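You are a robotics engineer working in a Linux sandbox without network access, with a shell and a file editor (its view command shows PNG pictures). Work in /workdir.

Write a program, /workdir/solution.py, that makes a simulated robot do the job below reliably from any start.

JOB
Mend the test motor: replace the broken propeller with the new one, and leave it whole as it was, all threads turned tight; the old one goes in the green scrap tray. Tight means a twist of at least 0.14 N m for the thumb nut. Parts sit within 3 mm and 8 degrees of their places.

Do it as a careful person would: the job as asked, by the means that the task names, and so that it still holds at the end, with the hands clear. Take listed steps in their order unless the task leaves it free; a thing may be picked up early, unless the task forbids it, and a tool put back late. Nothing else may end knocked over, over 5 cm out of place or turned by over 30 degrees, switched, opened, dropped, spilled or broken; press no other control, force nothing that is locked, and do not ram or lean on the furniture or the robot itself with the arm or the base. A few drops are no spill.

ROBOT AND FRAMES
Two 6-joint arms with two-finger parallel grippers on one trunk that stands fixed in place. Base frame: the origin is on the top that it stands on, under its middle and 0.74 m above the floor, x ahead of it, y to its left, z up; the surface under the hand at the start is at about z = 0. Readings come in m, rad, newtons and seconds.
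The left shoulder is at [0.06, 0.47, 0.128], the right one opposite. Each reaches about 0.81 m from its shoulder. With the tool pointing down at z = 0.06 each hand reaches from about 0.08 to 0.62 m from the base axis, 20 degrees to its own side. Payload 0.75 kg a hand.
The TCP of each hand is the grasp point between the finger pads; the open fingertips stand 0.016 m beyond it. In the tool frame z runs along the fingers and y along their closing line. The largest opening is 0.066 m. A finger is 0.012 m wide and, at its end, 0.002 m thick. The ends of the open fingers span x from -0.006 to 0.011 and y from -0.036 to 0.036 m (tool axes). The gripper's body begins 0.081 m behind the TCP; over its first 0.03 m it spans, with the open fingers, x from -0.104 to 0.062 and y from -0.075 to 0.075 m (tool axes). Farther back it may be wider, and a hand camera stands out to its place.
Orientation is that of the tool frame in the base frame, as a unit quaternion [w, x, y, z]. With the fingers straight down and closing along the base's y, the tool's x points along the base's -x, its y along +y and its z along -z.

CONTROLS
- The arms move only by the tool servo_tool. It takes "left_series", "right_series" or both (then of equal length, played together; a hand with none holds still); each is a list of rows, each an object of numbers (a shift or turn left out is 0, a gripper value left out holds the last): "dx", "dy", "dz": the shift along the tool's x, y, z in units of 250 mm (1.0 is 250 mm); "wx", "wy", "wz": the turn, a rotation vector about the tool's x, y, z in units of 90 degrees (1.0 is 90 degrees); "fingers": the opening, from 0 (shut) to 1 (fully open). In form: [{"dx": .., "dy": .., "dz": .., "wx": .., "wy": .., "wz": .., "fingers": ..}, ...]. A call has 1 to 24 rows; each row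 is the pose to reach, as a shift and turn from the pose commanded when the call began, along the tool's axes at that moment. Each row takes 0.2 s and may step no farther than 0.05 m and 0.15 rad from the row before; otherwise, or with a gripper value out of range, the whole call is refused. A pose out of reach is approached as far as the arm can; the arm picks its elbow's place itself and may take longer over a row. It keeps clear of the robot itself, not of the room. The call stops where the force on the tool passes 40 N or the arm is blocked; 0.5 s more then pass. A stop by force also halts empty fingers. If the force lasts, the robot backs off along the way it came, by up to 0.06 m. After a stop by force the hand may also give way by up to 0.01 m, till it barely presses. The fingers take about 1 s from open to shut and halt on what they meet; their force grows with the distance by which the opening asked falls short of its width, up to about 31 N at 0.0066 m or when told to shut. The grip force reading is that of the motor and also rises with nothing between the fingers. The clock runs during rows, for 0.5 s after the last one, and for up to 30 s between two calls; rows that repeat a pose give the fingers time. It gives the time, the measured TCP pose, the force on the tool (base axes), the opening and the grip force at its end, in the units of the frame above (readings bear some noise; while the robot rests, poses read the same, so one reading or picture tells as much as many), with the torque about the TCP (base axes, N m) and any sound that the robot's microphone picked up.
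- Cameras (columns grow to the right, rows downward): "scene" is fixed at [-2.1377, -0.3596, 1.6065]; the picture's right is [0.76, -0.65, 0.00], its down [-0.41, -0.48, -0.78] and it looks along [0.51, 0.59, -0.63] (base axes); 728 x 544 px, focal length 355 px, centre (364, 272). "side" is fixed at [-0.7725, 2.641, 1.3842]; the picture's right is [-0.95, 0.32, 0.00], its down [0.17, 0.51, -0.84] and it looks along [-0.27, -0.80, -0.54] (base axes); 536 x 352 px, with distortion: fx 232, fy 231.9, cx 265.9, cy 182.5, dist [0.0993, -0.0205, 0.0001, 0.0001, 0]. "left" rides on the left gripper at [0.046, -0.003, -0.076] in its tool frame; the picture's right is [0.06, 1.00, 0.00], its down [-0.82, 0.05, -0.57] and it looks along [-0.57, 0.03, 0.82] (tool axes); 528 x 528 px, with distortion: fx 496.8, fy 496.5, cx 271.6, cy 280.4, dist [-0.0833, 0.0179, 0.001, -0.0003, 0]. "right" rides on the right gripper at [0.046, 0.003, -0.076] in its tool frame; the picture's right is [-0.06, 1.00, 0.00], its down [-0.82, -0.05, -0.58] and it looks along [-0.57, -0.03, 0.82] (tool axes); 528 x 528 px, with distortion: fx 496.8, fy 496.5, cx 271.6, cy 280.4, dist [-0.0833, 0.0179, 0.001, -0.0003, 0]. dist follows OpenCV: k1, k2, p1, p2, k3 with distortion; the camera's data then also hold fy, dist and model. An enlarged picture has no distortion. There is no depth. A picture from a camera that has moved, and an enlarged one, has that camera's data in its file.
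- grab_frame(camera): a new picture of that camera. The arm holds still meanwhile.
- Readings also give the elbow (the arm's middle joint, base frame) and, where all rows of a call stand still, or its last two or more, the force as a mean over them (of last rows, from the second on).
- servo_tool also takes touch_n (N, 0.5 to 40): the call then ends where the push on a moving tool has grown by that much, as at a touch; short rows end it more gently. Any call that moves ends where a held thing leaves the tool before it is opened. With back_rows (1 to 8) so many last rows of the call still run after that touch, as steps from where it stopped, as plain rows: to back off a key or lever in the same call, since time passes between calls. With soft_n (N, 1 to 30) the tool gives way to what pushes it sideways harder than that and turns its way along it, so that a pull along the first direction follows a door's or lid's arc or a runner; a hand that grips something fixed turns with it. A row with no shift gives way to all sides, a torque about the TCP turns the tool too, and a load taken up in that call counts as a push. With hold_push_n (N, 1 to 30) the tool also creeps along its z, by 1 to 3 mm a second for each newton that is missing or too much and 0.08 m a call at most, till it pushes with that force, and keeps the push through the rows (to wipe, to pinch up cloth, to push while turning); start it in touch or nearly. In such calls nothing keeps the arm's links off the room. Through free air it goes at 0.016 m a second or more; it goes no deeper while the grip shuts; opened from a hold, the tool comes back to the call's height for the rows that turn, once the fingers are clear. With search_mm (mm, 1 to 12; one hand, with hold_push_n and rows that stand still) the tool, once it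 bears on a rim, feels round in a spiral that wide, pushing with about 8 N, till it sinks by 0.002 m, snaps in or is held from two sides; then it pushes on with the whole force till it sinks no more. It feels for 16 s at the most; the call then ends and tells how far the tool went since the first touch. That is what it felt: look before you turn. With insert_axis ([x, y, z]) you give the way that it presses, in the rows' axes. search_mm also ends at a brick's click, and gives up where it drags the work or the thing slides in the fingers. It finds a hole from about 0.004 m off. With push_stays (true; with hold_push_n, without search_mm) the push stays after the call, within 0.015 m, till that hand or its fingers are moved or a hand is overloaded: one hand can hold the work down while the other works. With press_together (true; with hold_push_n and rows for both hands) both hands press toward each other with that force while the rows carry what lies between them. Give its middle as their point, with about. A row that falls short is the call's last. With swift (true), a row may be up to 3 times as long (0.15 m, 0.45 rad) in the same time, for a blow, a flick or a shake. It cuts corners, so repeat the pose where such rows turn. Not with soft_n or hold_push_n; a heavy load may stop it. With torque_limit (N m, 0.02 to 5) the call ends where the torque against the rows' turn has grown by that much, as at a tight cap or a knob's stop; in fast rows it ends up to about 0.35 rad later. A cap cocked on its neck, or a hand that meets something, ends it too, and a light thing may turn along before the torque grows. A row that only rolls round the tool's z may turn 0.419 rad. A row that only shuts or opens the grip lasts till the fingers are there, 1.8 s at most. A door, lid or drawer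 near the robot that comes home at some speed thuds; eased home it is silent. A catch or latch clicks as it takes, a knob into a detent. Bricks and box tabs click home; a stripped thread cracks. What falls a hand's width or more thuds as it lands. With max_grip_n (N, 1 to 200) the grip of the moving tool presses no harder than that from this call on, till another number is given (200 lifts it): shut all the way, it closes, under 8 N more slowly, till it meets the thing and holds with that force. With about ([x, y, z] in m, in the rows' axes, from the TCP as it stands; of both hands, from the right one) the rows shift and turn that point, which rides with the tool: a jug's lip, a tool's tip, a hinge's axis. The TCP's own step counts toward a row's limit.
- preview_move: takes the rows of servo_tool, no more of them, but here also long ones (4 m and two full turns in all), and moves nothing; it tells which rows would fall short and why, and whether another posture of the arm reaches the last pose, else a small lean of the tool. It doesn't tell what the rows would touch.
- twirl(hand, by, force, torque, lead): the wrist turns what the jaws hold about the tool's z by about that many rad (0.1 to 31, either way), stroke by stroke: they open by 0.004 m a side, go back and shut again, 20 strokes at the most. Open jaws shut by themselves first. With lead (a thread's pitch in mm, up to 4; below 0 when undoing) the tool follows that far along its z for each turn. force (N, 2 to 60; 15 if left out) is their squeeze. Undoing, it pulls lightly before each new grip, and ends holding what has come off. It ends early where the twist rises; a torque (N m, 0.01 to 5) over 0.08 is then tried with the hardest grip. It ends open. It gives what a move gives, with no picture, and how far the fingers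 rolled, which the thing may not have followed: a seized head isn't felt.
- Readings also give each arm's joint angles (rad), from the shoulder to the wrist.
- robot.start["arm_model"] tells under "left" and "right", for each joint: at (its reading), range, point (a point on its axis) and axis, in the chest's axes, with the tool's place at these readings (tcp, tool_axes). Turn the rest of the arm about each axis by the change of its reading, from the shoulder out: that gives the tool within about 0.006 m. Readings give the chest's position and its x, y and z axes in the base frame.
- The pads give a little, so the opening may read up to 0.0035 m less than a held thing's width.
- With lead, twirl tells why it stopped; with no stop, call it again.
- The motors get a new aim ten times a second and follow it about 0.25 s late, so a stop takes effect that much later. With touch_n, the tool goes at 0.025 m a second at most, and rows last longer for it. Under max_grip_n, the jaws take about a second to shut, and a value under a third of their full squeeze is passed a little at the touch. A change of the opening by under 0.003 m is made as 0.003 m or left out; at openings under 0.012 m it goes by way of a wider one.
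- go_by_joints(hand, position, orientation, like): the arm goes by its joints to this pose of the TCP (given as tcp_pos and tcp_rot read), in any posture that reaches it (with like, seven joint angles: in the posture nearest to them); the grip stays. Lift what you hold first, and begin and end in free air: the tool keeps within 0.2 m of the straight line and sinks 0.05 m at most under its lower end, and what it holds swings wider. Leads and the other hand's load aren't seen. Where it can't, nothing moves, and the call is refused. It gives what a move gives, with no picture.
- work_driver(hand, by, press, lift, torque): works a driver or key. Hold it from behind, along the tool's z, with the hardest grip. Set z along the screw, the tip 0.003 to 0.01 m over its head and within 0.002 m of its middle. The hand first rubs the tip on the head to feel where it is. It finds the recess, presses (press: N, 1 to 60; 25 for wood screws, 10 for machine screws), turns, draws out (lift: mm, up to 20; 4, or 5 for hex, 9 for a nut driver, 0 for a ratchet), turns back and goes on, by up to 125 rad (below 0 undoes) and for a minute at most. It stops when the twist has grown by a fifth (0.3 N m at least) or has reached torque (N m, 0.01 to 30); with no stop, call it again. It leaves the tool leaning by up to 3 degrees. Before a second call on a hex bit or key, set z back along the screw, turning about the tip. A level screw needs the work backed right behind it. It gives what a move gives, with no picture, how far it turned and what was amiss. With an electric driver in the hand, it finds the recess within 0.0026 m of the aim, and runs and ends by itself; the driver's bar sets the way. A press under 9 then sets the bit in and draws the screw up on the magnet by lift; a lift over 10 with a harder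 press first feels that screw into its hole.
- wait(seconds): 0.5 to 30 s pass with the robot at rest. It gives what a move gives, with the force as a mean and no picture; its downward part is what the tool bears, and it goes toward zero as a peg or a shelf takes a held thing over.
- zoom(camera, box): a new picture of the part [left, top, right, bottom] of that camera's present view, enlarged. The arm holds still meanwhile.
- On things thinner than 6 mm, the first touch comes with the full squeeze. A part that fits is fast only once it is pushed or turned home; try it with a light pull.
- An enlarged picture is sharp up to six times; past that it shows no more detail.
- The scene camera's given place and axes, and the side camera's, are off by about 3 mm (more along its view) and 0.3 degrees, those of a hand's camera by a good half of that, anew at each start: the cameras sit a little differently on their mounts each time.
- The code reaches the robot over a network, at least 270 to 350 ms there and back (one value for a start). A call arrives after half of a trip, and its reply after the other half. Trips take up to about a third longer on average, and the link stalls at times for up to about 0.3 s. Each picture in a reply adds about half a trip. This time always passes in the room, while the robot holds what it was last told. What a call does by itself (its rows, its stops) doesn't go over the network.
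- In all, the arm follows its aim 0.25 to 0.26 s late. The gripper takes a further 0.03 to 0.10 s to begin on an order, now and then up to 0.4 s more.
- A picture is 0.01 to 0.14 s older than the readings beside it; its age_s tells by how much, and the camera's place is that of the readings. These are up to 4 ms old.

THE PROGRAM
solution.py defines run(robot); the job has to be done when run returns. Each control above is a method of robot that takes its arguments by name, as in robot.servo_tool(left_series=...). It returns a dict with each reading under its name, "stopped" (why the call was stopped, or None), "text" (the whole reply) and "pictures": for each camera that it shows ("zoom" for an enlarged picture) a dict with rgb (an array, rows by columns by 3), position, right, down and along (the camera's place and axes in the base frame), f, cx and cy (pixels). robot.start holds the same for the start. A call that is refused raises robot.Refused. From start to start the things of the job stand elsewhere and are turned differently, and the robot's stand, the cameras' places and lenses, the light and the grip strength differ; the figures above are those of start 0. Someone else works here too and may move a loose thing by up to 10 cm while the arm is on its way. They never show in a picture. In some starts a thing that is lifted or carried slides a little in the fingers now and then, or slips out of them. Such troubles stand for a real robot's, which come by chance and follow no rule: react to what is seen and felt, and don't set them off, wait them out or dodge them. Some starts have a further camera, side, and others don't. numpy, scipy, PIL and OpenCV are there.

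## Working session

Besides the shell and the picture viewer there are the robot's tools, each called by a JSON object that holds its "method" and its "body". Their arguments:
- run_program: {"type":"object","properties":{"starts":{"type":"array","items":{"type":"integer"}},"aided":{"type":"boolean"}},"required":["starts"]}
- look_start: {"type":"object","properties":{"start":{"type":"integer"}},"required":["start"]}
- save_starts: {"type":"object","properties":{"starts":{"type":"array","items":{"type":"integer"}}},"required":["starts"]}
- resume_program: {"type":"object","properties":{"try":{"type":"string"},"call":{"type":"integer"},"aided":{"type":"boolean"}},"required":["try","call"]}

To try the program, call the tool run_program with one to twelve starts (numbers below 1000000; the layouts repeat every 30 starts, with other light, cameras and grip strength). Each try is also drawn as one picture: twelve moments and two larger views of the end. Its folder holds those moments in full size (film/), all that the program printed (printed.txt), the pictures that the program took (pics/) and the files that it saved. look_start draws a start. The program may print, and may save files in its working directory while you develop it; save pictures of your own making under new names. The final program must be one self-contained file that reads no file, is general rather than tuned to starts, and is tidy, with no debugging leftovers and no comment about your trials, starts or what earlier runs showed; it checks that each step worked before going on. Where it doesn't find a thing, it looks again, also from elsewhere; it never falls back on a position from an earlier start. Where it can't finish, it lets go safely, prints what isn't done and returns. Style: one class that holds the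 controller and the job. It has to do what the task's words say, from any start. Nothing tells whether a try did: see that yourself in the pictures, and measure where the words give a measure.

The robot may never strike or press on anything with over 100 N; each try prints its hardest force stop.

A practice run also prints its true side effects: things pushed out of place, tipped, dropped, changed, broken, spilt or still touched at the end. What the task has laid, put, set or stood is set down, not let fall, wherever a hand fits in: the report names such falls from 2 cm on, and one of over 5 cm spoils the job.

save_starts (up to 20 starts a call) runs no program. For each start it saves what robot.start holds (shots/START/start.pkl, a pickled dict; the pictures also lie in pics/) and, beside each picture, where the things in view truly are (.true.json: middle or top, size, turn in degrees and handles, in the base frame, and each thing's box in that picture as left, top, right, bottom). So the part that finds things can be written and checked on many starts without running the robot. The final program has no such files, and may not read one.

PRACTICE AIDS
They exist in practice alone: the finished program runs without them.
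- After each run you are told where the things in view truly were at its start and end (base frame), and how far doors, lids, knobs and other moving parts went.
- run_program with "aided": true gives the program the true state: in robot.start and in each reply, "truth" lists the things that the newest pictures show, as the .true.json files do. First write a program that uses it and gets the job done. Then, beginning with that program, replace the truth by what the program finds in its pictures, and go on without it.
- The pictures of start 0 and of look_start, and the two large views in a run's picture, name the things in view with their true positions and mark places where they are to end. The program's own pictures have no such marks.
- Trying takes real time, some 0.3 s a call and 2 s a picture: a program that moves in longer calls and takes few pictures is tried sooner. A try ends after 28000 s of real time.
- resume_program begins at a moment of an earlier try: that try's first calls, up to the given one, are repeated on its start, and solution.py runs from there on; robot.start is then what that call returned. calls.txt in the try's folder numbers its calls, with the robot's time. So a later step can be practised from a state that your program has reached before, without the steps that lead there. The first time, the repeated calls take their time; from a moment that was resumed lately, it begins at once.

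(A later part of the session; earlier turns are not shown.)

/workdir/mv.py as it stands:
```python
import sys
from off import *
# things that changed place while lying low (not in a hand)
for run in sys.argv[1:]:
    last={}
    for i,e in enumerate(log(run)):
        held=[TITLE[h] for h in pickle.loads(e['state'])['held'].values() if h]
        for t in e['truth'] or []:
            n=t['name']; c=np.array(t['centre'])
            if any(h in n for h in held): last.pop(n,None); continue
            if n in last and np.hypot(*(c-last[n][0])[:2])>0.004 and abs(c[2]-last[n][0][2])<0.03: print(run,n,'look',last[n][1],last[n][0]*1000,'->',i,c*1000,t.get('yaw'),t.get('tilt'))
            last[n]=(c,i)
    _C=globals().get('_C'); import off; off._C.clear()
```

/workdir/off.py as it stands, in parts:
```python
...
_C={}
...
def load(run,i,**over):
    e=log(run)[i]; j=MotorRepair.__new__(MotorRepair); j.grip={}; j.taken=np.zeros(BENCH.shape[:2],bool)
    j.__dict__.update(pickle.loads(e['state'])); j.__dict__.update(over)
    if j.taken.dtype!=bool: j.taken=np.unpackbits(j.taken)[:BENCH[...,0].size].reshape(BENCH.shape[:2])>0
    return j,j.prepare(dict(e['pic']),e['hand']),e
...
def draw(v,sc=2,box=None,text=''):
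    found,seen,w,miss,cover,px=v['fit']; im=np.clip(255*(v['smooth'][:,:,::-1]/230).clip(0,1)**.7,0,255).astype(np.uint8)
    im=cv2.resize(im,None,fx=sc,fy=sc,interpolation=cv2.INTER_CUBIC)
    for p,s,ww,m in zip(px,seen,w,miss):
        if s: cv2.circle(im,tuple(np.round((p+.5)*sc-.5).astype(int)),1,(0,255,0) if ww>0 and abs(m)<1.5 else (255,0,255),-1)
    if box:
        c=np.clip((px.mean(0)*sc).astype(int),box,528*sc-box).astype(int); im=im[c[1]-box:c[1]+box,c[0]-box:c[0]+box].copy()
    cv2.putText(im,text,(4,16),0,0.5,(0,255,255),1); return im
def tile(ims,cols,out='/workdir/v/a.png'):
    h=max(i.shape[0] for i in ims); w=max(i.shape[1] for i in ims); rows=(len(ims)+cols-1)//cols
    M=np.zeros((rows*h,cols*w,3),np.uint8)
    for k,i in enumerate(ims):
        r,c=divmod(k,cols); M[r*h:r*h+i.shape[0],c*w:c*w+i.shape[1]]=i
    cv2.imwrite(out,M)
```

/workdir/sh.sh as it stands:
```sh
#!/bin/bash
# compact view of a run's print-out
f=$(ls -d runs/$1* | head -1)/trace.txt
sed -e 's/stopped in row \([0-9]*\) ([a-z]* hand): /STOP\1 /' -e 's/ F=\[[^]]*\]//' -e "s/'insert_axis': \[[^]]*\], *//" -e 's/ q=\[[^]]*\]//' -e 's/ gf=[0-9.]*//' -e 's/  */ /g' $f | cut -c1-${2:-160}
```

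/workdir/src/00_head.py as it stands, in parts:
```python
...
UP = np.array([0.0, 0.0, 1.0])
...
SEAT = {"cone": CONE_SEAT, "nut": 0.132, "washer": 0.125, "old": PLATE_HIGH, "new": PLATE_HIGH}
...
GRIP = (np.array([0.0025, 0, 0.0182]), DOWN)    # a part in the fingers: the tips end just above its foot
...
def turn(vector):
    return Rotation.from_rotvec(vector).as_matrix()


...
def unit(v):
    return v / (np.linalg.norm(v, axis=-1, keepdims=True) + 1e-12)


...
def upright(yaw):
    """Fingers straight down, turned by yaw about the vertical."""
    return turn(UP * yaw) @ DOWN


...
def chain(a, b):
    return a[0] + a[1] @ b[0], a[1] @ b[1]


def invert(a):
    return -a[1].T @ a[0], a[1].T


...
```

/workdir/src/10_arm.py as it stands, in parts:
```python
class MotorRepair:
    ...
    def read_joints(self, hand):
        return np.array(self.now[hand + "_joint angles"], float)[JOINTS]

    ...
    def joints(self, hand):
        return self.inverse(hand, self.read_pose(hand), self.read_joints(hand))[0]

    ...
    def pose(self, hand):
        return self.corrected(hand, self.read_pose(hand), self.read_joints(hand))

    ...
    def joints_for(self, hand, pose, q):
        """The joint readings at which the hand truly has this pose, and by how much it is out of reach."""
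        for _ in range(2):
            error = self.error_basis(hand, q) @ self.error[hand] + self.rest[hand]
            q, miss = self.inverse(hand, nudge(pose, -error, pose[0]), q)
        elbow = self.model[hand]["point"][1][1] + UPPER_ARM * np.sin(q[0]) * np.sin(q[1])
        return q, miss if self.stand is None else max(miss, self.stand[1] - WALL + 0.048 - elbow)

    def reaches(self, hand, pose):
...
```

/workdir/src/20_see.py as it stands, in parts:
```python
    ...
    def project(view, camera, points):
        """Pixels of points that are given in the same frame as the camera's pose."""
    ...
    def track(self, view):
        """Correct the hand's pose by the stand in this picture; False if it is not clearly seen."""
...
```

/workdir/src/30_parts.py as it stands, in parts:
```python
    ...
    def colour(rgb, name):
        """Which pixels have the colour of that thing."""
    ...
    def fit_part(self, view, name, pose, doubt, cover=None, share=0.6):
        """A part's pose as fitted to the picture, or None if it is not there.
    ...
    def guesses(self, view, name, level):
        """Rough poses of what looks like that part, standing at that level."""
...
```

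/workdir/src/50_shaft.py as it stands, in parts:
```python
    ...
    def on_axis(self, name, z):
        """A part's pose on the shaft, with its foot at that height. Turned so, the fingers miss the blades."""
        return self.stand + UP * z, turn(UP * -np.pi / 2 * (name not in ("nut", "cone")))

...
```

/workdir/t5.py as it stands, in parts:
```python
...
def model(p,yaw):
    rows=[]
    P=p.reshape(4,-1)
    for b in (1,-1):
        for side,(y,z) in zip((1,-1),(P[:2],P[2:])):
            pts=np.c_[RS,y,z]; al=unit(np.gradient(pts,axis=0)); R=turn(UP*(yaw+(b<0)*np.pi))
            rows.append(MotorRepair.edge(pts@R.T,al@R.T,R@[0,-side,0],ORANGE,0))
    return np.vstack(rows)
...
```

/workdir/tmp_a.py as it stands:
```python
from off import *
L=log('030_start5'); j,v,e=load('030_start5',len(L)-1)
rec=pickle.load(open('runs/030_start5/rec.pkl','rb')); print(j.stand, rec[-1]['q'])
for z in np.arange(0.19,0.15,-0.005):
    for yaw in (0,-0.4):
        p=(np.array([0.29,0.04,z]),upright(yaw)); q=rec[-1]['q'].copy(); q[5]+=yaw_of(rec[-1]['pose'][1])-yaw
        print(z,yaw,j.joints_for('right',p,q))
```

View /workdir/v/a.png

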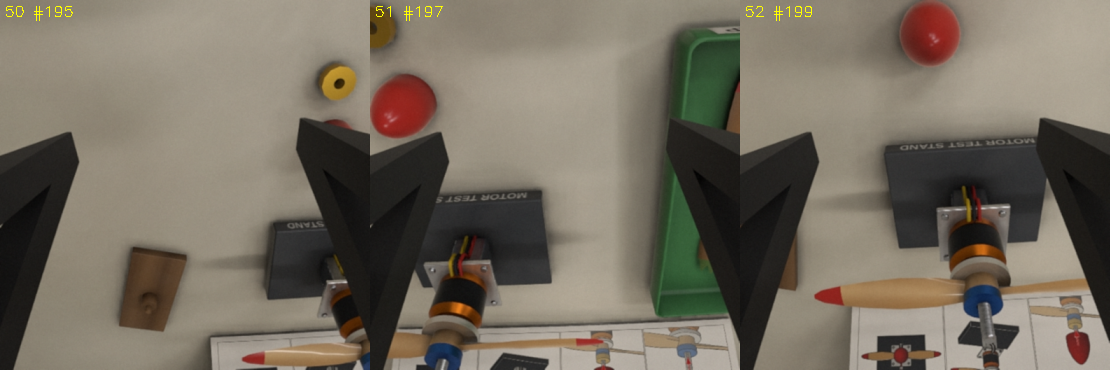

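```bash
cd /workdir; sed -i "s/n=t\['name'\]; c=np.array(t\['centre'\])/n=t['name']\n            if 'centre' not in t: continue\n            c=np.array(t['centre'])/" mv.py; python mv.py 031_start2 031_start4 031_start5 031_start9 031_start10 031_start11 031_start12 031_start13 030_start0 030_start3; sed -n 280,292p runs/031_start4/trace.txt | cut -c1-100; cat > /tmp/a.py <<'E'
from off import *
ims=[]
for i in (48,49,50):
    j,v,e=load('031_start4',i)
    g=j.guesses(v,'nut',0); print(i,[x[0]*1000 for x in g], v['pose'][0])
    for x in g[:1]:
        p=j.fit_part(v,'nut',x,(0.005,0.002,0.002)); ims.append(draw(v,4,130))
        px=j.project(v,v['pose'],x[0]+UP*0.012).astype(int); print(v['smooth'][px[1]-14:px[1]+15:7,px[0]+12], v['rgb'][px[1],px[0]+12])
tile(ims,3)
E
cp /tmp/a.py tmp_a.py; python tmp_a.py
```

```text
031_start2 drive plate look 12 [390. -40. 111.] -> 13 [393. -44. 111.] -94.0 0
031_start2 prop washer look 12 [390. -40. 129.] -> 13 [393. -44. 129.] -94.0 0
031_start2 thumb nut look 12 [390. -40. 138.] -> 13 [393. -44. 140.] -146.0 0
031_start2 broken propeller look 12 [390. -33. 119.] -> 13 [394. -37. 119.] -94.0 0
031_start2 motor test stand look 12 [390. -40.  79.] -> 13 [393. -44.  79.] -94.0 0
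031_start11 leaflet look 44 [ 575. -118.  133.] -> 44 [583. 520. 133.] -90.0 0
031_start11 leaflet look 44 [583. 520. 133.] -> 45 [ 575. -118.  133.] -88.0 0
031_start11 leaflet look 45 [ 575. -118.  133.] -> 45 [583. 520. 133.] -90.0 0
031_start11 leaflet look 45 [583. 520. 133.] -> 46 [ 575. -118.  133.] -88.0 0
031_start11 leaflet look 46 [ 575. -118.  133.] -> 46 [583. 520. 133.] -90.0 0
031_start11 leaflet look 46 [583. 520. 133.] -> 47 [ 575. -118.  133.] -88.0 0
031_start11 leaflet look 47 [ 575. -118.  133.] -> 47 [583. 520. 133.] -90.0 0
031_start11 leaflet look 47 [583. 520. 133.] -> 48 [ 575. -118.  133.] -88.0 0
031_start11 leaflet look 48 [ 575. -118.  133.] -> 48 [583. 520. 133.] -90.0 0
031_start11 leaflet look 48 [583. 520. 133.] -> 49 [ 575. -118.  133.] -88.0 0
031_start11 leaflet look 49 [ 575. -118.  133.] -> 49 [583. 520. 133.] -90.0 0
031_start11 leaflet look 49 [583. 520. 133.] -> 50 [ 575. -118.  133.] -88.0 0
031_start11 leaflet look 50 [ 575. -118.  133.] -> 50 [583. 520. 133.] -90.0 0
031_start11 leaflet look 51 [583. 520. 133.] -> 52 [ 575. -118.  133.] -88.0 0
031_start11 leaflet look 52 [ 575. -118.  133.] -> 52 [583. 520. 133.] -90.0 0
031_start11 leaflet look 52 [583. 520. 133.] -> 53 [ 575. -118.  133.] -88.0 0
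031_start11 leaflet look 53 [ 575. -118.  133.] -> 53 [583. 520. 133.] -90.0 0
031_start11 leaflet look 53 [583. 520. 133.] -> 54 [ 575. -118.  133.] -88.0 0
031_start11 leaflet look 54 [ 575. -118.  133.] -> 54 [583. 520. 133.] -90.0 0
031_start11 leaflet look 55 [583. 520. 133.] -> 56 [ 575. -118.  133.] -88.0 0
031_start11 leaflet look 56 [ 575. -118.  133.] -> 56 [583. 520. 133.] -90.0 0
031_start11 leaflet look 56 [583. 520. 133.] -> 57 [ 575. -118.  133.] -88.0 0
031_start11 leaflet look 57 [ 575. -118.  133.] -> 57 [583. 520. 133.] -90.0 0
031_start11 leaflet look 57 [583. 520. 133.] -> 58 [ 575. -118.  133.] -88.0 0
031_start11 leaflet look 58 [ 575. -118.  133.] -> 58 [583. 520. 133.] -90.0 0
031_start11 leaflet look 59 [583. 520. 133.] -> 60 [ 575. -118.  133.] -88.0 0
031_start11 leaflet look 60 [ 575. -118.  133.] -> 60 [583. 520. 133.] -90.0 0
031_start11 leaflet look 60 [583. 520. 133.] -> 61 [ 575. -118.  133.] -88.0 0
031_start11 leaflet look 61 [ 575. -118.  133.] -> 61 [583. 520. 133.] -90.0 0
031_start11 leaflet look 61 [583. 520. 133.] -> 62 [ 575. -118.  133.] -88.0 0
031_start11 leaflet look 62 [ 575. -118.  133.] -> 62 [583. 520. 133.] -90.0 0
031_start11 leaflet look 63 [583. 520. 133.] -> 64 [ 575. -118.  133.] -88.0 0
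031_start11 leaflet look 64 [ 575. -118.  133.] -> 64 [583. 520. 133.] -90.0 0
031_start11 leaflet look 64 [583. 520. 133.] -> 65 [ 575. -118.  133.] -88.0 0
031_start11 leaflet look 65 [ 575. -118.  133.] -> 65 [583. 520. 133.] -90.0 0
031_start11 leaflet look 65 [583. 520. 133.] -> 66 [ 575. -118.  133.] -88.0 0
031_start11 leaflet look 66 [ 575. -118.  133.] -> 66 [583. 520. 133.] -90.0 0
031_start11 leaflet look 67 [583. 520. 133.] -> 68 [ 575. -118.  133.] -88.0 0
031_start11 leaflet look 68 [ 575. -118.  133.] -> 68 [583. 520. 133.] -90.0 0
030_start3 leaflet look 0 [584. 520. 133.] -> 0 [557. -93. 133.] -89.0 0
030_start3 standard servo look 0 [410. 735.  22.] -> 0 [320. 735.  22.] -93.0 0
030_start3 leaflet look 0 [557. -93. 133.] -> 1 [584. 520. 133.] -90.0 0
030_start3 standard servo look 0 [320. 735.  22.] -> 1 [410. 735.  22.] -88.0 0
030_start3 standard servo look 1 [410. 735.  22.] -> 1 [320. 735.  22.] -93.0 0
030_start3 leaflet look 1 [584. 520. 133.] -> 1 [557. -93. 133.] -89.0 0
030_start3 standard servo look 1 [320. 735.  22.] -> 1 [230. 735.  22.] -86.0 0
030_start3 leaflet look 1 [557. -93. 133.] -> 2 [584. 520. 133.] -90.0 0
030_start3 standard servo look 1 [230. 735.  22.] -> 2 [410. 735.  22.] -88.0 0
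030_start3 standard servo look 2 [410. 735.  22.] -> 2 [320. 735.  22.] -93.0 0
030_start3 standard servo look 2 [320. 735.  22.] -> 2 [230. 735.  22.] -86.0 0
030_start3 leaflet look 2 [584. 520. 133.] -> 2 [557. -93. 133.] -89.0 0
030_start3 leaflet look 2 [557. -93. 133.] -> 3 [584. 520. 133.] -90.0 0
030_start3 standard servo look 2 [230. 735.  22.] -> 3 [410. 735.  22.] -88.0 0
030_start3 standard servo look 3 [410. 735.  22.] -> 3 [320. 735.  22.] -93.0 0
030_start3 standard servo look 3 [320. 735.  22.] -> 3 [230. 735.  22.] -86.0 0
030_start3 leaflet look 3 [584. 520. 133.] -> 3 [557. -93. 133.] -89.0 0
030_start3 leaflet look 3 [557. -93. 133.] -> 4 [584. 520. 133.] -90.0 0
030_start3 standard servo look 3 [230. 735.  22.] -> 4 [410. 735.  22.] -88.0 0
030_start3 standard servo look 4 [410. 735.  22.] -> 4 [320. 735.  22.] -93.0 0
030_start3 standard servo look 4 [320. 735.  22.] -> 4 [230. 735.  22.] -86.0 0
030_start3 leaflet look 5 [584. 520. 133.] -> 5 [557. -93. 133.] -89.0 0
030_start3 standard servo look 4 [230. 735.  22.] -> 5 [410. 735.  22.] -88.0 0
030_start3 standard servo look 5 [410. 735.  22.] -> 5 [320. 735.  22.] -93.0 0
030_start3 standard servo look 5 [320. 735.  22.] -> 5 [230. 735.  22.] -86.0 0
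030_start3 leaflet look 6 [557. -93. 133.] -> 6 [584. 520. 133.] -90.0 0
030_start3 standard servo look 5 [230. 735.  22.] -> 6 [410. 735.  22.] -88.0 0
030_start3 standard servo look 6 [410. 735.  22.] -> 6 [320. 735.  22.] -93.0 0
030_start3 standard servo look 6 [320. 735.  22.] -> 6 [230. 735.  22.] -86.0 0
030_start3 leaflet look 6 [584. 520. 133.] -> 7 [557. -93. 133.] -89.0 0
030_start3 leaflet look 7 [557. -93. 133.] -> 7 [584. 520. 133.] -90.0 0
030_start3 standard servo look 6 [230. 735.  22.] -> 7 [410. 735.  22.] -88.0 0
030_start3 standard servo look 7 [410. 735.  22.] -> 7 [320. 735.  22.] -93.0 0
030_start3 standard servo look 7 [320. 735.  22.] -> 7 [230. 735.  22.] -86.0 0
030_start3 leaflet look 8 [584. 520. 133.] -> 8 [557. -93. 133.] -89.0 0
030_start3 leaflet look 8 [557. -93. 133.] -> 9 [584. 520. 133.] -90.0 0
030_start3 leaflet look 9 [584. 520. 133.] -> 9 [557. -93. 133.] -89.0 0
030_start3 standard servo look 7 [230. 735.  22.] -> 9 [410. 735.  22.] -88.0 0
030_start3 leaflet look 10 [557. -93. 133.] -> 10 [584. 520. 133.] -90.0 0
030_start3 leaflet look 10 [584. 520. 133.] -> 11 [557. -93. 133.] -89.0 0
030_start3 leaflet look 11 [557. -93. 133.] -> 11 [584. 520. 133.] -90.0 0
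030_start3 leaflet look 11 [584. 520. 133.] -> 12 [557. -93. 133.] -89.0 0
030_start3 leaflet look 12 [557. -93. 133.] -> 12 [584. 520. 133.] -90.0 0
030_start3 leaflet look 12 [584. 520. 133.] -> 13 [557. -93. 133.] -89.0 0
030_start3 leaflet look 13 [557. -93. 133.] -> 13 [584. 520. 133.] -90.0 0
030_start3 leaflet look 13 [584. 520. 133.] -> 14 [557. -93. 133.] -89.0 0
030_start3 leaflet look 14 [557. -93. 133.] -> 14 [584. 520. 133.] -90.0 0
030_start3 leaflet look 14 [584. 520. 133.] -> 15 [557. -93. 133.] -89.0 0
030_start3 leaflet look 15 [557. -93. 133.] -> 15 [584. 520. 133.] -90.0 0
030_start3 leaflet look 15 [584. 520. 133.] -> 16 [557. -93. 133.] -89.0 0
030_start3 leaflet look 16 [557. -93. 133.] -> 16 [584. 520. 133.] -90.0 0
030_start3 leaflet look 16 [584. 520. 133.] -> 17 [557. -93. 133.] -89.0 0
030_start3 leaflet look 17 [557. -93. 133.] -> 17 [584. 520. 133.] -90.0 0
030_start3 leaflet look 17 [584. 520. 133.] -> 18 [557. -93. 133.] -89.0 0
030_start3 leaflet look 18 [557. -93. 133.] -> 18 [584. 520. 133.] -90.0 0
030_start3 leaflet look 18 [584. 520. 133.] -> 19 [557. -93. 133.] -89.0 0
030_start3 leaflet look 19 [557. -93. 133.] -> 19 [584. 520. 133.] -90.0 0
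030_start3 standard servo look 20 [410. 735.  22.] -> 20 [320. 735.  22.] -93.0 0
030_start3 standard servo look 20 [320. 735.  22.] -> 20 [230. 735.  22.] -86.0 0
030_start3 leaflet look 21 [584. 520. 133.] -> 21 [557. -93. 133.] -89.0 0
030_start3 standard servo look 20 [230. 735.  22.] -> 21 [410. 735.  22.] -88.0 0
030_start3 standard servo look 21 [410. 735.  22.] -> 21 [320. 735.  22.] -93.0 0
030_start3 leaflet look 22 [557. -93. 133.] -> 22 [584. 520. 133.] -90.0 0
030_start3 standard servo look 21 [320. 735.  22.] -> 22 [410. 735.  22.] -88.0 0
030_start3 leaflet look 22 [584. 520. 133.] -> 23 [557. -93. 133.] -89.0 0
030_start3 leaflet look 23 [557. -93. 133.] -> 23 [584. 520. 133.] -90.0 0
030_start3 leaflet look 23 [584. 520. 133.] -> 24 [557. -93. 133.] -89.0 0
030_start3 leaflet look 24 [557. -93. 133.] -> 24 [584. 520. 133.] -90.0 0
030_start3 standard servo look 24 [410. 735.  22.] -> 24 [320. 735.  22.] -93.0 0
030_start3 standard servo look 24 [320. 735.  22.] -> 24 [230. 735.  22.] -86.0 0
030_start3 leaflet look 25 [584. 520. 133.] -> 25 [557. -93. 133.] -89.0 0
030_start3 standard servo look 24 [230. 735.  22.] -> 25 [410. 735.  22.] -88.0 0
030_start3 standard servo look 25 [410. 735.  22.] -> 25 [320. 735.  22.] -93.0 0
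030_start3 standard servo look 25 [320. 735.  22.] -> 25 [230. 735.  22.] -86.0 0
030_start3 leaflet look 26 [557. -93. 133.] -> 26 [584. 520. 133.] -90.0 0
030_start3 standard servo look 25 [230. 735.  22.] -> 26 [410. 735.  22.] -88.0 0
030_start3 leaflet look 26 [584. 520. 133.] -> 27 [557. -93. 133.] -89.0 0
030_start3 leaflet look 27 [557. -93. 133.] -> 27 [584. 520. 133.] -90.0 0
030_start3 leaflet look 28 [584. 520. 133.] -> 28 [557. -93. 133.] -89.0 0
030_start3 standard servo look 28 [410. 735.  22.] -> 28 [320. 735.  22.] -93.0 0
030_start3 standard servo look 28 [320. 735.  22.] -> 28 [230. 735.  22.] -86.0 0
030_start3 leaflet look 28 [557. -93. 133.] -> 29 [584. 520. 133.] -90.0 0
030_start3 leaflet look 29 [584. 520. 133.] -> 29 [557. -93. 133.] -89.0 0
030_start3 standard servo look 28 [230. 735.  22.] -> 29 [410. 735.  22.] -88.0 0
030_start3 standard servo look 29 [410. 735.  22.] -> 29 [320. 735.  22.] -93.0 0
030_start3 standard servo look 29 [320. 735.  22.] -> 29 [230. 735.  22.] -86.0 0
030_start3 leaflet look 29 [557. -93. 133.] -> 30 [584. 520. 133.] -90.0 0
030_start3 standard servo look 29 [230. 735.  22.] -> 30 [410. 735.  22.] -88.0 0
030_start3 standard servo look 30 [410. 735.  22.] -> 30 [320. 735.  22.] -93.0 0
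030_start3 standard servo look 30 [320. 735.  22.] -> 30 [230. 735.  22.] -86.0 0
030_start3 leaflet look 30 [584. 520. 133.] -> 31 [557. -93. 133.] -89.0 0
030_start3 leaflet look 39 [557. -93. 133.] -> 40 [584. 520. 133.] -90.0 0
030_start3 leaflet look 40 [584. 520. 133.] -> 41 [557. -93. 133.] -89.0 0
030_start3 leaflet look 41 [557. -93. 133.] -> 41 [584. 520. 133.] -90.0 0
030_start3 leaflet look 41 [584. 520. 133.] -> 42 [557. -93. 133.] -89.0 0
030_start3 leaflet look 42 [557. -93. 133.] -> 42 [584. 520. 133.] -90.0 0
030_start3 leaflet look 42 [584. 520. 133.] -> 43 [557. -93. 133.] -89.0 0
030_start3 leaflet look 43 [557. -93. 133.] -> 43 [584. 520. 133.] -90.0 0
030_start3 leaflet look 43 [584. 520. 133.] -> 44 [557. -93. 133.] -89.0 0
030_start3 leaflet look 44 [557. -93. 133.] -> 44 [584. 520. 133.] -90.0 0
030_start3 leaflet look 44 [584. 520. 133.] -> 45 [557. -93. 133.] -89.0 0
030_start3 leaflet look 45 [557. -93. 133.] -> 45 [584. 520. 133.] -90.0 0
030_start3 leaflet look 45 [584. 520. 133.] -> 46 [557. -93. 133.] -89.0 0
030_start3 leaflet look 46 [557. -93. 133.] -> 46 [584. 520. 133.] -90.0 0
030_start3 leaflet look 46 [584. 520. 133.] -> 47 [557. -93. 133.] -89.0 0
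030_start3 leaflet look 47 [557. -93. 133.] -> 47 [584. 520. 133.] -90.0 0
030_start3 leaflet look 47 [584. 520. 133.] -> 48 [557. -93. 133.] -89.0 0
030_start3 leaflet look 48 [557. -93. 133.] -> 48 [584. 520. 133.] -90.0 0
030_start3 leaflet look 48 [584. 520. 133.] -> 49 [557. -93. 133.] -89.0 0
030_start3 leaflet look 49 [557. -93. 133.] -> 49 [584. 520. 133.] -90.0 0
030_start3 leaflet look 49 [584. 520. 133.] -> 50 [557. -93. 133.] -89.0 0
030_start3 leaflet look 50 [557. -93. 133.] -> 50 [584. 520. 133.] -90.0 0
030_start3 leaflet look 50 [584. 520. 133.] -> 51 [557. -93. 133.] -89.0 0
030_start3 leaflet look 51 [557. -93. 133.] -> 51 [584. 520. 133.] -90.0 0
030_start3 leaflet look 51 [584. 520. 133.] -> 52 [557. -93. 133.] -89.0 0
030_start3 leaflet look 52 [557. -93. 133.] -> 52 [584. 520. 133.] -90.0 0
030_start3 leaflet look 52 [584. 520. 133.] -> 53 [557. -93. 133.] -89.0 0
030_start3 leaflet look 53 [557. -93. 133.] -> 53 [584. 520. 133.] -90.0 0
030_start3 leaflet look 53 [584. 520. 133.] -> 54 [557. -93. 133.] -89.0 0
030_start3 leaflet look 54 [557. -93. 133.] -> 54 [584. 520. 133.] -90.0 0
030_start3 leaflet look 54 [584. 520. 133.] -> 55 [557. -93. 133.] -89.0 0
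030_start3 leaflet look 55 [557. -93. 133.] -> 55 [584. 520. 133.] -90.0 0
030_start3 leaflet look 55 [584. 520. 133.] -> 56 [557. -93. 133.] -89.0 0
030_start3 leaflet look 56 [557. -93. 133.] -> 56 [584. 520. 133.] -90.0 0
030_start3 leaflet look 56 [584. 520. 133.] -> 57 [557. -93. 133.] -89.0 0
030_start3 leaflet look 57 [557. -93. 133.] -> 57 [584. 520. 133.] -90.0 0
030_start3 leaflet look 57 [584. 520. 133.] -> 58 [557. -93. 133.] -89.0 0
030_start3 leaflet look 58 [557. -93. 133.] -> 58 [584. 520. 133.] -90.0 0
030_start3 leaflet look 58 [584. 520. 133.] -> 59 [557. -93. 133.] -89.0 0
030_start3 leaflet look 59 [557. -93. 133.] -> 59 [584. 520. 133.] -90.0 0
030_start3 leaflet look 59 [584. 520. 133.] -> 60 [557. -93. 133.] -89.0 0
030_start3 leaflet look 60 [557. -93. 133.] -> 60 [584. 520. 133.] -90.0 0
030_start3 leaflet look 60 [584. 520. 133.] -> 61 [557. -93. 133.] -89.0 0
030_start3 leaflet look 61 [557. -93. 133.] -> 61 [584. 520. 133.] -90.0 0
030_start3 leaflet look 61 [584. 520. 133.] -> 62 [557. -93. 133.] -89.0 0
030_start3 leaflet look 62 [557. -93. 133.] -> 62 [584. 520. 133.] -90.0 0
030_start3 leaflet look 62 [584. 520. 133.] -> 63 [557. -93. 133.] -89.0 0
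030_start3 leaflet look 63 [557. -93. 133.] -> 63 [584. 520. 133.] -90.0 0
030_start3 leaflet look 63 [584. 520. 133.] -> 64 [557. -93. 133.] -89.0 0
030_start3 leaflet look 64 [557. -93. 133.] -> 64 [584. 520. 133.] -90.0 0
030_start3 leaflet look 64 [584. 520. 133.] -> 65 [557. -93. 133.] -89.0 0
030_start3 leaflet look 65 [557. -93. 133.] -> 65 [584. 520. 133.] -90.0 0
030_start3 leaflet look 65 [584. 520. 133.] -> 66 [557. -93. 133.] -89.0 0
030_start3 leaflet look 66 [557. -93. 133.] -> 66 [584. 520. 133.] -90.0 0
030_start3 leaflet look 66 [584. 520. 133.] -> 67 [557. -93. 133.] -89.0 0
030_start3 leaflet look 67 [557. -93. 133.] -> 67 [584. 520. 133.] -90.0 0
030_start3 leaflet look 67 [584. 520. 133.] -> 68 [557. -93. 133.] -89.0 0
030_start3 leaflet look 68 [557. -93. 133.] -> 68 [584. 520. 133.] -90.0 0
030_start3 leaflet look 68 [584. 520. 133.] -> 69 [557. -93. 133.] -89.0 0
030_start3 leaflet look 69 [557. -93. 133.] -> 69 [584. 520. 133.] -90.0 0
030_start3 leaflet look 69 [584. 520. 133.] -> 70 [557. -93. 133.] -89.0 0
030_start3 leaflet look 70 [557. -93. 133.] -> 70 [584. 520. 133.] -90.0 0
030_start3 leaflet look 70 [584. 520. 133.] -> 71 [557. -93. 133.] -89.0 0
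030_start3 leaflet look 71 [557. -93. 133.] -> 71 [584. 520. 133.] -90.0 0
030_start3 leaflet look 71 [584. 520. 133.] -> 72 [557. -93. 133.] -89.0 0
030_start3 leaflet look 72 [557. -93. 133.] -> 72 [584. 520. 133.] -90.0 0
030_start3 leaflet look 72 [584. 520. 133.] -> 73 [557. -93. 133.] -89.0 0
030_start3 leaflet look 73 [557. -93. 133.] -> 73 [584. 520. 133.] -90.0 0
   TRUTH new propeller [0.39, -0.041, 0.119] yaw -91.0 tilt 0 [0.113, 0.125]
   TRUTH prop washer [0.39, -0.041, 0.129] yaw -91.0 tilt 0 [0.125, 0.132]
   TRUTH spinner cone [0.246, -0.064, 0.026] yaw -90.0 tilt 0 [0.0, 0.052]
   TRUTH motor test stand [0.391, -0.041, 0.079] yaw -91.0 tilt 0 [0.0, 0.157]
#192 [448] servo r10  p=[-211.1  -26.5  201.7] r=[-0.  -0.6 -0.4] F=[2.5, 5.9, 0.4] q=[1302  208 139
#193 look 49
   fit_part nut 51 89
#194 [452] servo r10  p=[-240.2 -146.2  201.6] r=[ 0.6 -0.3  0.4] F=[0.2, 3.6, 2.3] q=[1284 -205 188
#195 look 50
   fit_part nut 51 93
#196 [458] servo r14  p=[-177.9   95.3  185.5] r=[-0.5  0.3 -0.4] F=[-1.5, -3.8, -1.5] q=[1298  898 
#197 look 51
   fit_part nut 17 66
48 [] [ 0.3  -0.04  0.27]
49 [array([191.89, -69.51,   0.  ])] [ 0.13 -0.06  0.28]
   fit_part nut 51 89
[[211.71 175.47  64.04]
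 [209.15 173.35  64.82]
 [199.39 166.3   63.64]
 [191.56 158.48  57.16]
 [184.   151.82  53.93]] [206 163  55]
50 [array([190.06, -68.83,   0.  ])] [ 0.1  -0.18  0.28]
   fit_part nut 51 93
[[181.74 150.08  55.05]
 [176.41 144.75  50.01]
 [169.31 138.7   49.51]
 [165.68 134.3   47.96]
 [158.45 127.16  43.27]] [166 128  39]
```

View /workdir/v/a.png

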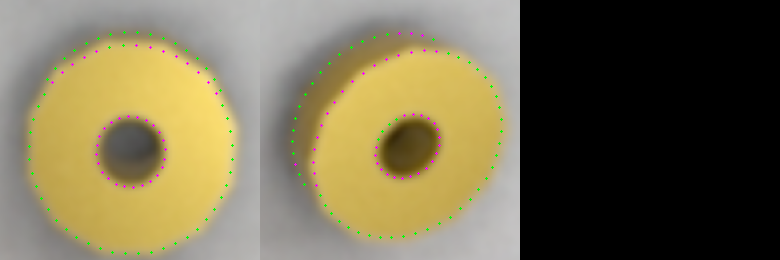

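```bash
cd /workdir; grep -n -E "look|tray|Trouble" runs/031_start12/trace.txt | sed -n 35,62p | cut -c1-70 | paste - - - ; cat > tmp_a.py <<'E'
from off import *
ims=[]
for i in (33,34,35,36):
    j,v,e=load('031_start12',i)
    im=v['rgb'][:,:,::-1].copy(); m=j.colour(v['smooth'],'tray')
    im2=im.copy(); im2[m]=(255,0,255); ims.append(cv2.resize(np.vstack([im,im2]),None,fx=.55,fy=.55,interpolation=cv2.INTER_AREA))
    s=v['smooth']; g=(s[...,1]>1.1*s[...,0])&(s[...,1]>1.1*s[...,2])
    print(i,v['pose'][0],np.percentile(s[g][:,1]/s[g][:,0],[10,50,90]),np.percentile(s[g][:,1]/s[g][:,2],[10,50,90]),np.percentile(s[g][:,1],[10,50,90]))
tile(ims,4)
E
python tmp_a.py
```

```text
169:   tray [0.35 0.19 0.  ] 0.0 2861.0 3013 748	171:#122 look 34	172:   tray [0.35 0.19 0.  ] 0.0 2768.0 2928 764
174:#124 look 35	175:   tray [0.35 0.19 0.  ] 0.0 552.0 601 192	177:#126 look 36
178:   tray [0.35 0.19 0.  ] 0.0 2870.0 3027 787	180:#128 look 37	181:   tray [0.3  0.19 0.  ] -2.0 4939.2305 5041 0
183:#130 look 38	184:   tray [0.35 0.24 0.  ] 15.999999999999996 585.4756 624 245	185:Trouble: the scrap tray is nowhere to be seen.
188:#133 look 39	189:   tray [0.35 0.2  0.  ] 0.0 2332.0 2357 447	191:#135 look 40
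192:   tray [0.35 0.19 0.  ] 0.0 2849.0 2964 672	194:#137 look 41	196:#139 look 42
197:   tray [0.35 0.19 0.  ] 0.0 3073.0 3254 804	202:#141 look 43	210:#148 look 44
211:   tray [0.35 0.19 0.  ] 0.0 3604.0 4004 966	213:#150 look 45	215:   in tray [[-117.72   -3.87    4.22]
219:#153 look 46	222:#155 look 47	225:#157 look 48
231:#162 look 49		
33 [0.13 0.29 0.34] [1.32 1.65 2.07] [1.3  1.42 1.7 ] [ 66.95  86.81 108.36]
34 [0.14 0.29 0.33] [1.32 1.64 2.07] [1.3  1.42 1.71] [ 66.45  87.88 109.22]
35 [0.1  0.19 0.34] [1.29 1.72 2.02] [1.31 1.47 1.75] [ 50.42  74.57 100.83]
36 [0.13 0.09 0.34] [1.33 1.67 2.08] [1.25 1.43 1.76] [ 59.57  90.56 111.36]
```

View /workdir/v/a.png

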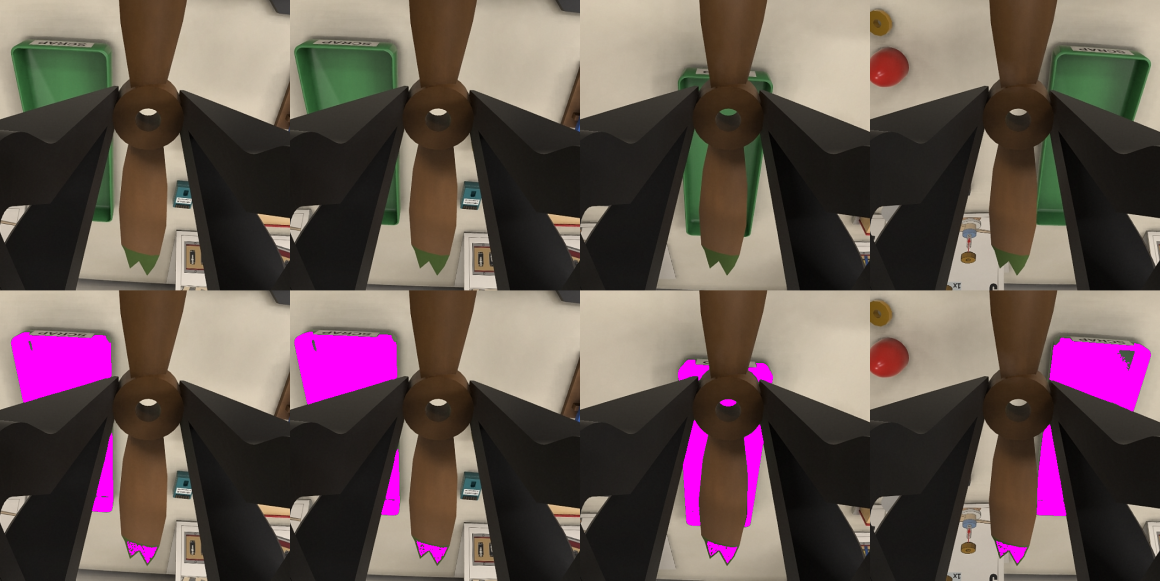

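```bash
cd /workdir; cat > tmp_a.py <<'E'
from off import *
import off
for run in ['031_start%d'%s for s in (2,4,5,6,7,9,10,12,13)]+['030_start0']:
    out=[]
    j,v,e=load(run,6)
    for yaw in (0,-np.pi/2):
      for lean in (0,0.02,0.04):
        o=unit((j.stand-j.model['right']['point'][0])*[1,1,0]); A=turn(np.cross(o,UP)*lean)@upright(yaw)
        z=max([z for z in np.arange(0.15,0.24,0.002) if j.reaches('right',(j.stand+UP*z,A))]+[0]); out.append(int(z*1000))
    print(run,j.stand*1000,out,j.error['right']*1000)
    off._C.clear()
m=j.model['right']; print(np.linalg.norm(np.array(m['tcp'])-np.array(m['point'][5])), m['range'])
E
python tmp_a.py; ./sh.sh 031_start5 130 | grep -B14 -m1 "cannot reach"
```

```text
031_start2 [387.22 -37.91   0.  ] [206, 214, 222, 208, 214, 222] [  3.65   4.69   0.34 -16.12  21.83 -37.84   0.96   3.83   1.31]
031_start4 [391.85 -40.01  -0.  ] [198, 206, 214, 198, 206, 214] [ -5.94  -0.56  -0.03  15.26   1.91 -12.15   1.92   0.14   0.76]
031_start5 [396.07 -38.23  -0.  ] [194, 202, 210, 194, 204, 210] [-20.99  -0.07  -4.34  76.43  10.34 -14.24   6.43  -1.66   2.45]
031_start6 [393.19 -46.63  -0.  ] [192, 200, 208, 192, 200, 208] [  8.7   -1.72  -1.58 -32.88 -21.97 -86.88  -3.64  -2.77  -0.89]
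031_start7 [394.33 -48.83  -0.  ] [190, 198, 206, 190, 198, 206] [  1.97  -2.33  -2.08 -20.35 -27.76 -14.02  -4.51  -4.1   -1.29]
031_start9 [387.4  -43.06   0.  ] [204, 212, 220, 204, 212, 220] [ 16.6    1.26   0.29 -72.55   6.07  13.85  -5.02   3.91   0.31]
031_start10 [392.8  -40.55   0.  ] [196, 204, 212, 196, 204, 212] [-8.61  0.12  1.82 19.4  -0.22 48.62  1.6   0.17 -0.08]
031_start12 [387.48 -40.85  -0.  ] [204, 212, 220, 204, 212, 220] [  7.87   2.36  -0.7  -37.82  10.29  52.02  -2.52   3.11   1.12]
031_start13 [390.37 -40.2   -0.  ] [198, 206, 214, 198, 206, 214] [-1.38 -0.08 -2.31  4.22  3.68 12.86  0.73  0.47  1.19]
030_start0 [384.46 -41.97   0.  ] [196, 204, 212, 198, 206, 212] [-0.94 -4.34 -2.62 20.32 -1.33 20.53 -3.38 -2.85  0.25]
0.1997378782304448 [[-3.05433, 3.05433], [-1.81514, 1.22173], [0.0, 0.0], [0.03491, 3.10669], [-3.05433, 3.05433], [-1.8326, 2.19911], [-3.05433, 3.05433]]
 grip True cone [ 2.67 -0.35 16.73] lean [ 0.15 -0.11] yaw -0.0
 TRUTH spinner cone [0.389, -0.039, 0.198] yaw -90.0 tilt 1 [0.172, 0.224]
 track 58 63 [-0.25 0.8 -0.26 -0.05 0. -0.66]
#304 [741] servo r2 p=[ 2.4 3. 185.7] r=[ 0.2 -0.3 -0.2] Tz=0.02 gap=40.7 j7=0.925 
#305 [743] servo r2 p=[ 2.2 0.9 181.7] r=[-0.7 0.2 -0.1] Tz=-0.07 gap=40.7 j7=0.923 
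#306 [745] servo r6 p=[ 2.1 -0.9 164.3] r=[-1.1 0. -0. ] Tz=-0.05 gap=40.7 j7=0.92 
#307 [746] servo r4 p=[ 3.2 -0.3 154. ] r=[-1.2 0.1 -0. ] Tz=0.0 gap=40.7 j7=0.92 
#308 [748] servo r4 p=[ 2.4 -0. 150.4] r=[-0.5 -0.4 0.1] Tz=-0.04 gap=40.7 j7=0.92 
#309 [753] servo r18 p=[ 2.6 0.6 147.7] r=[-0.7 -0.1 0.1] Tz=0.02 gap=40.7 j7=0.918 
#310 [757] servo r18 p=[ 2.5 0.6 147.3] r=[-0.6 -0.2 0.2] Tz=0.03 gap=40.7 j7=0.916 
#311 [759] servo r2 p=[ 3.2 -0.1 147.6] r=[-0.8 -0.4 0.2] Tz=-0.05 gap=62.7 j7=0.916 
#312 [761] servo r4 p=[ -0.3 0.2 201. ] r=[ 0.9 -0.5 -0.2] Tz=0.01 gap=62.7 j7=0.927 
#313 look 85
 track 89 111 [-1.72 -1.21 -1.89 0.22 -0.53 0.36]
Trouble: the right hand cannot reach [ 0.4 -0.04 0.19].
```

```bash
cd /workdir; grep -A12 -E "^#312" runs/031_start5/trace.txt | cut -c1-150; cat > tmp_a.py <<'E'
from off import *
j,v,e=load('031_start5',85)
j.track(v); print(j.rest['right']*1000, j.read_joints('right'), j.joints('right'), j.pose('right')[0]-j.stand)
above = chain(j.on_axis("cone", SEAT["cone"] + 0.043), invert(GRIP))
print(j.joints_for('right',above,j.joints('right')))
tile([draw(v,1)],1)
E
python tmp_a.py
```

```text
#312 [761] servo r4  p=[ -0.3   0.2 201. ] r=[ 0.9 -0.5 -0.2] F=[-3.7, -5.2, -1.9] q=[ 941  851  321  -72 1945] Tz=0.01 gap=62.7 gf=0.0 j7=0.927 
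#313 look 85
   track 89 111 [-1.72 -1.21 -1.89  0.22 -0.53  0.36]
Trouble: the right hand cannot reach [ 0.4  -0.04  0.19].
#314 [764] servo r6  p=[-52.   -0.6 187.8] r=[-0.7  0.5 -0. ] F=[3.0, 3.4, -0.3] q=[1017  625  783  -68 1751] Tz=0.05 gap=65.7 gf=0.1 j7=1.007 
#315 look 86
   track 153 176 [-0.83  0.6  -0.25 -0.09 -0.5   0.03]
   fit_part cone 64 64
   ON SHAFT cone (array([ -0.03,   0.02, 129.24]), array([ 0.03, -0.11,  0.  ]))
#316 [766] servo r2  p=[-51.9  -0.4 188.4] r=[-1.  -0.2 -0.1] F=[1.7, 1.5, -1.1] q=[1018  625  782  -73 1753] Tz=0.04 gap=62.7 gf=0.2 j7=1.009 
Trouble: the right hand cannot reach [ 0.4  -0.04  0.19].
#317 [768] servo r6  p=[-48.9   1.1 200.5] r=[ 0.7 -0.5  0.5] F=[-6.2, -7.8, -3.9] q=[1010  624  742  -61 1766] Tz=-0.11 gap=65.7 gf=0.0 j7=0.993 
#318 look 87
   track 89 111 [-1.72 -1.21 -1.89  0.22 -0.53  0.36]
[-0.99 -0.1  -0.85 -0.74 -8.22 -2.87] [ 0.94  0.85  0.33 -0.07  1.94  0.93] [ 0.94  0.85  0.32 -0.07  1.95  0.93] [-0.  -0.   0.2]
(array([ 0.93,  0.91,  0.22, -0.07,  2.02,  0.92]), np.float64(0.09948824288258896))
```

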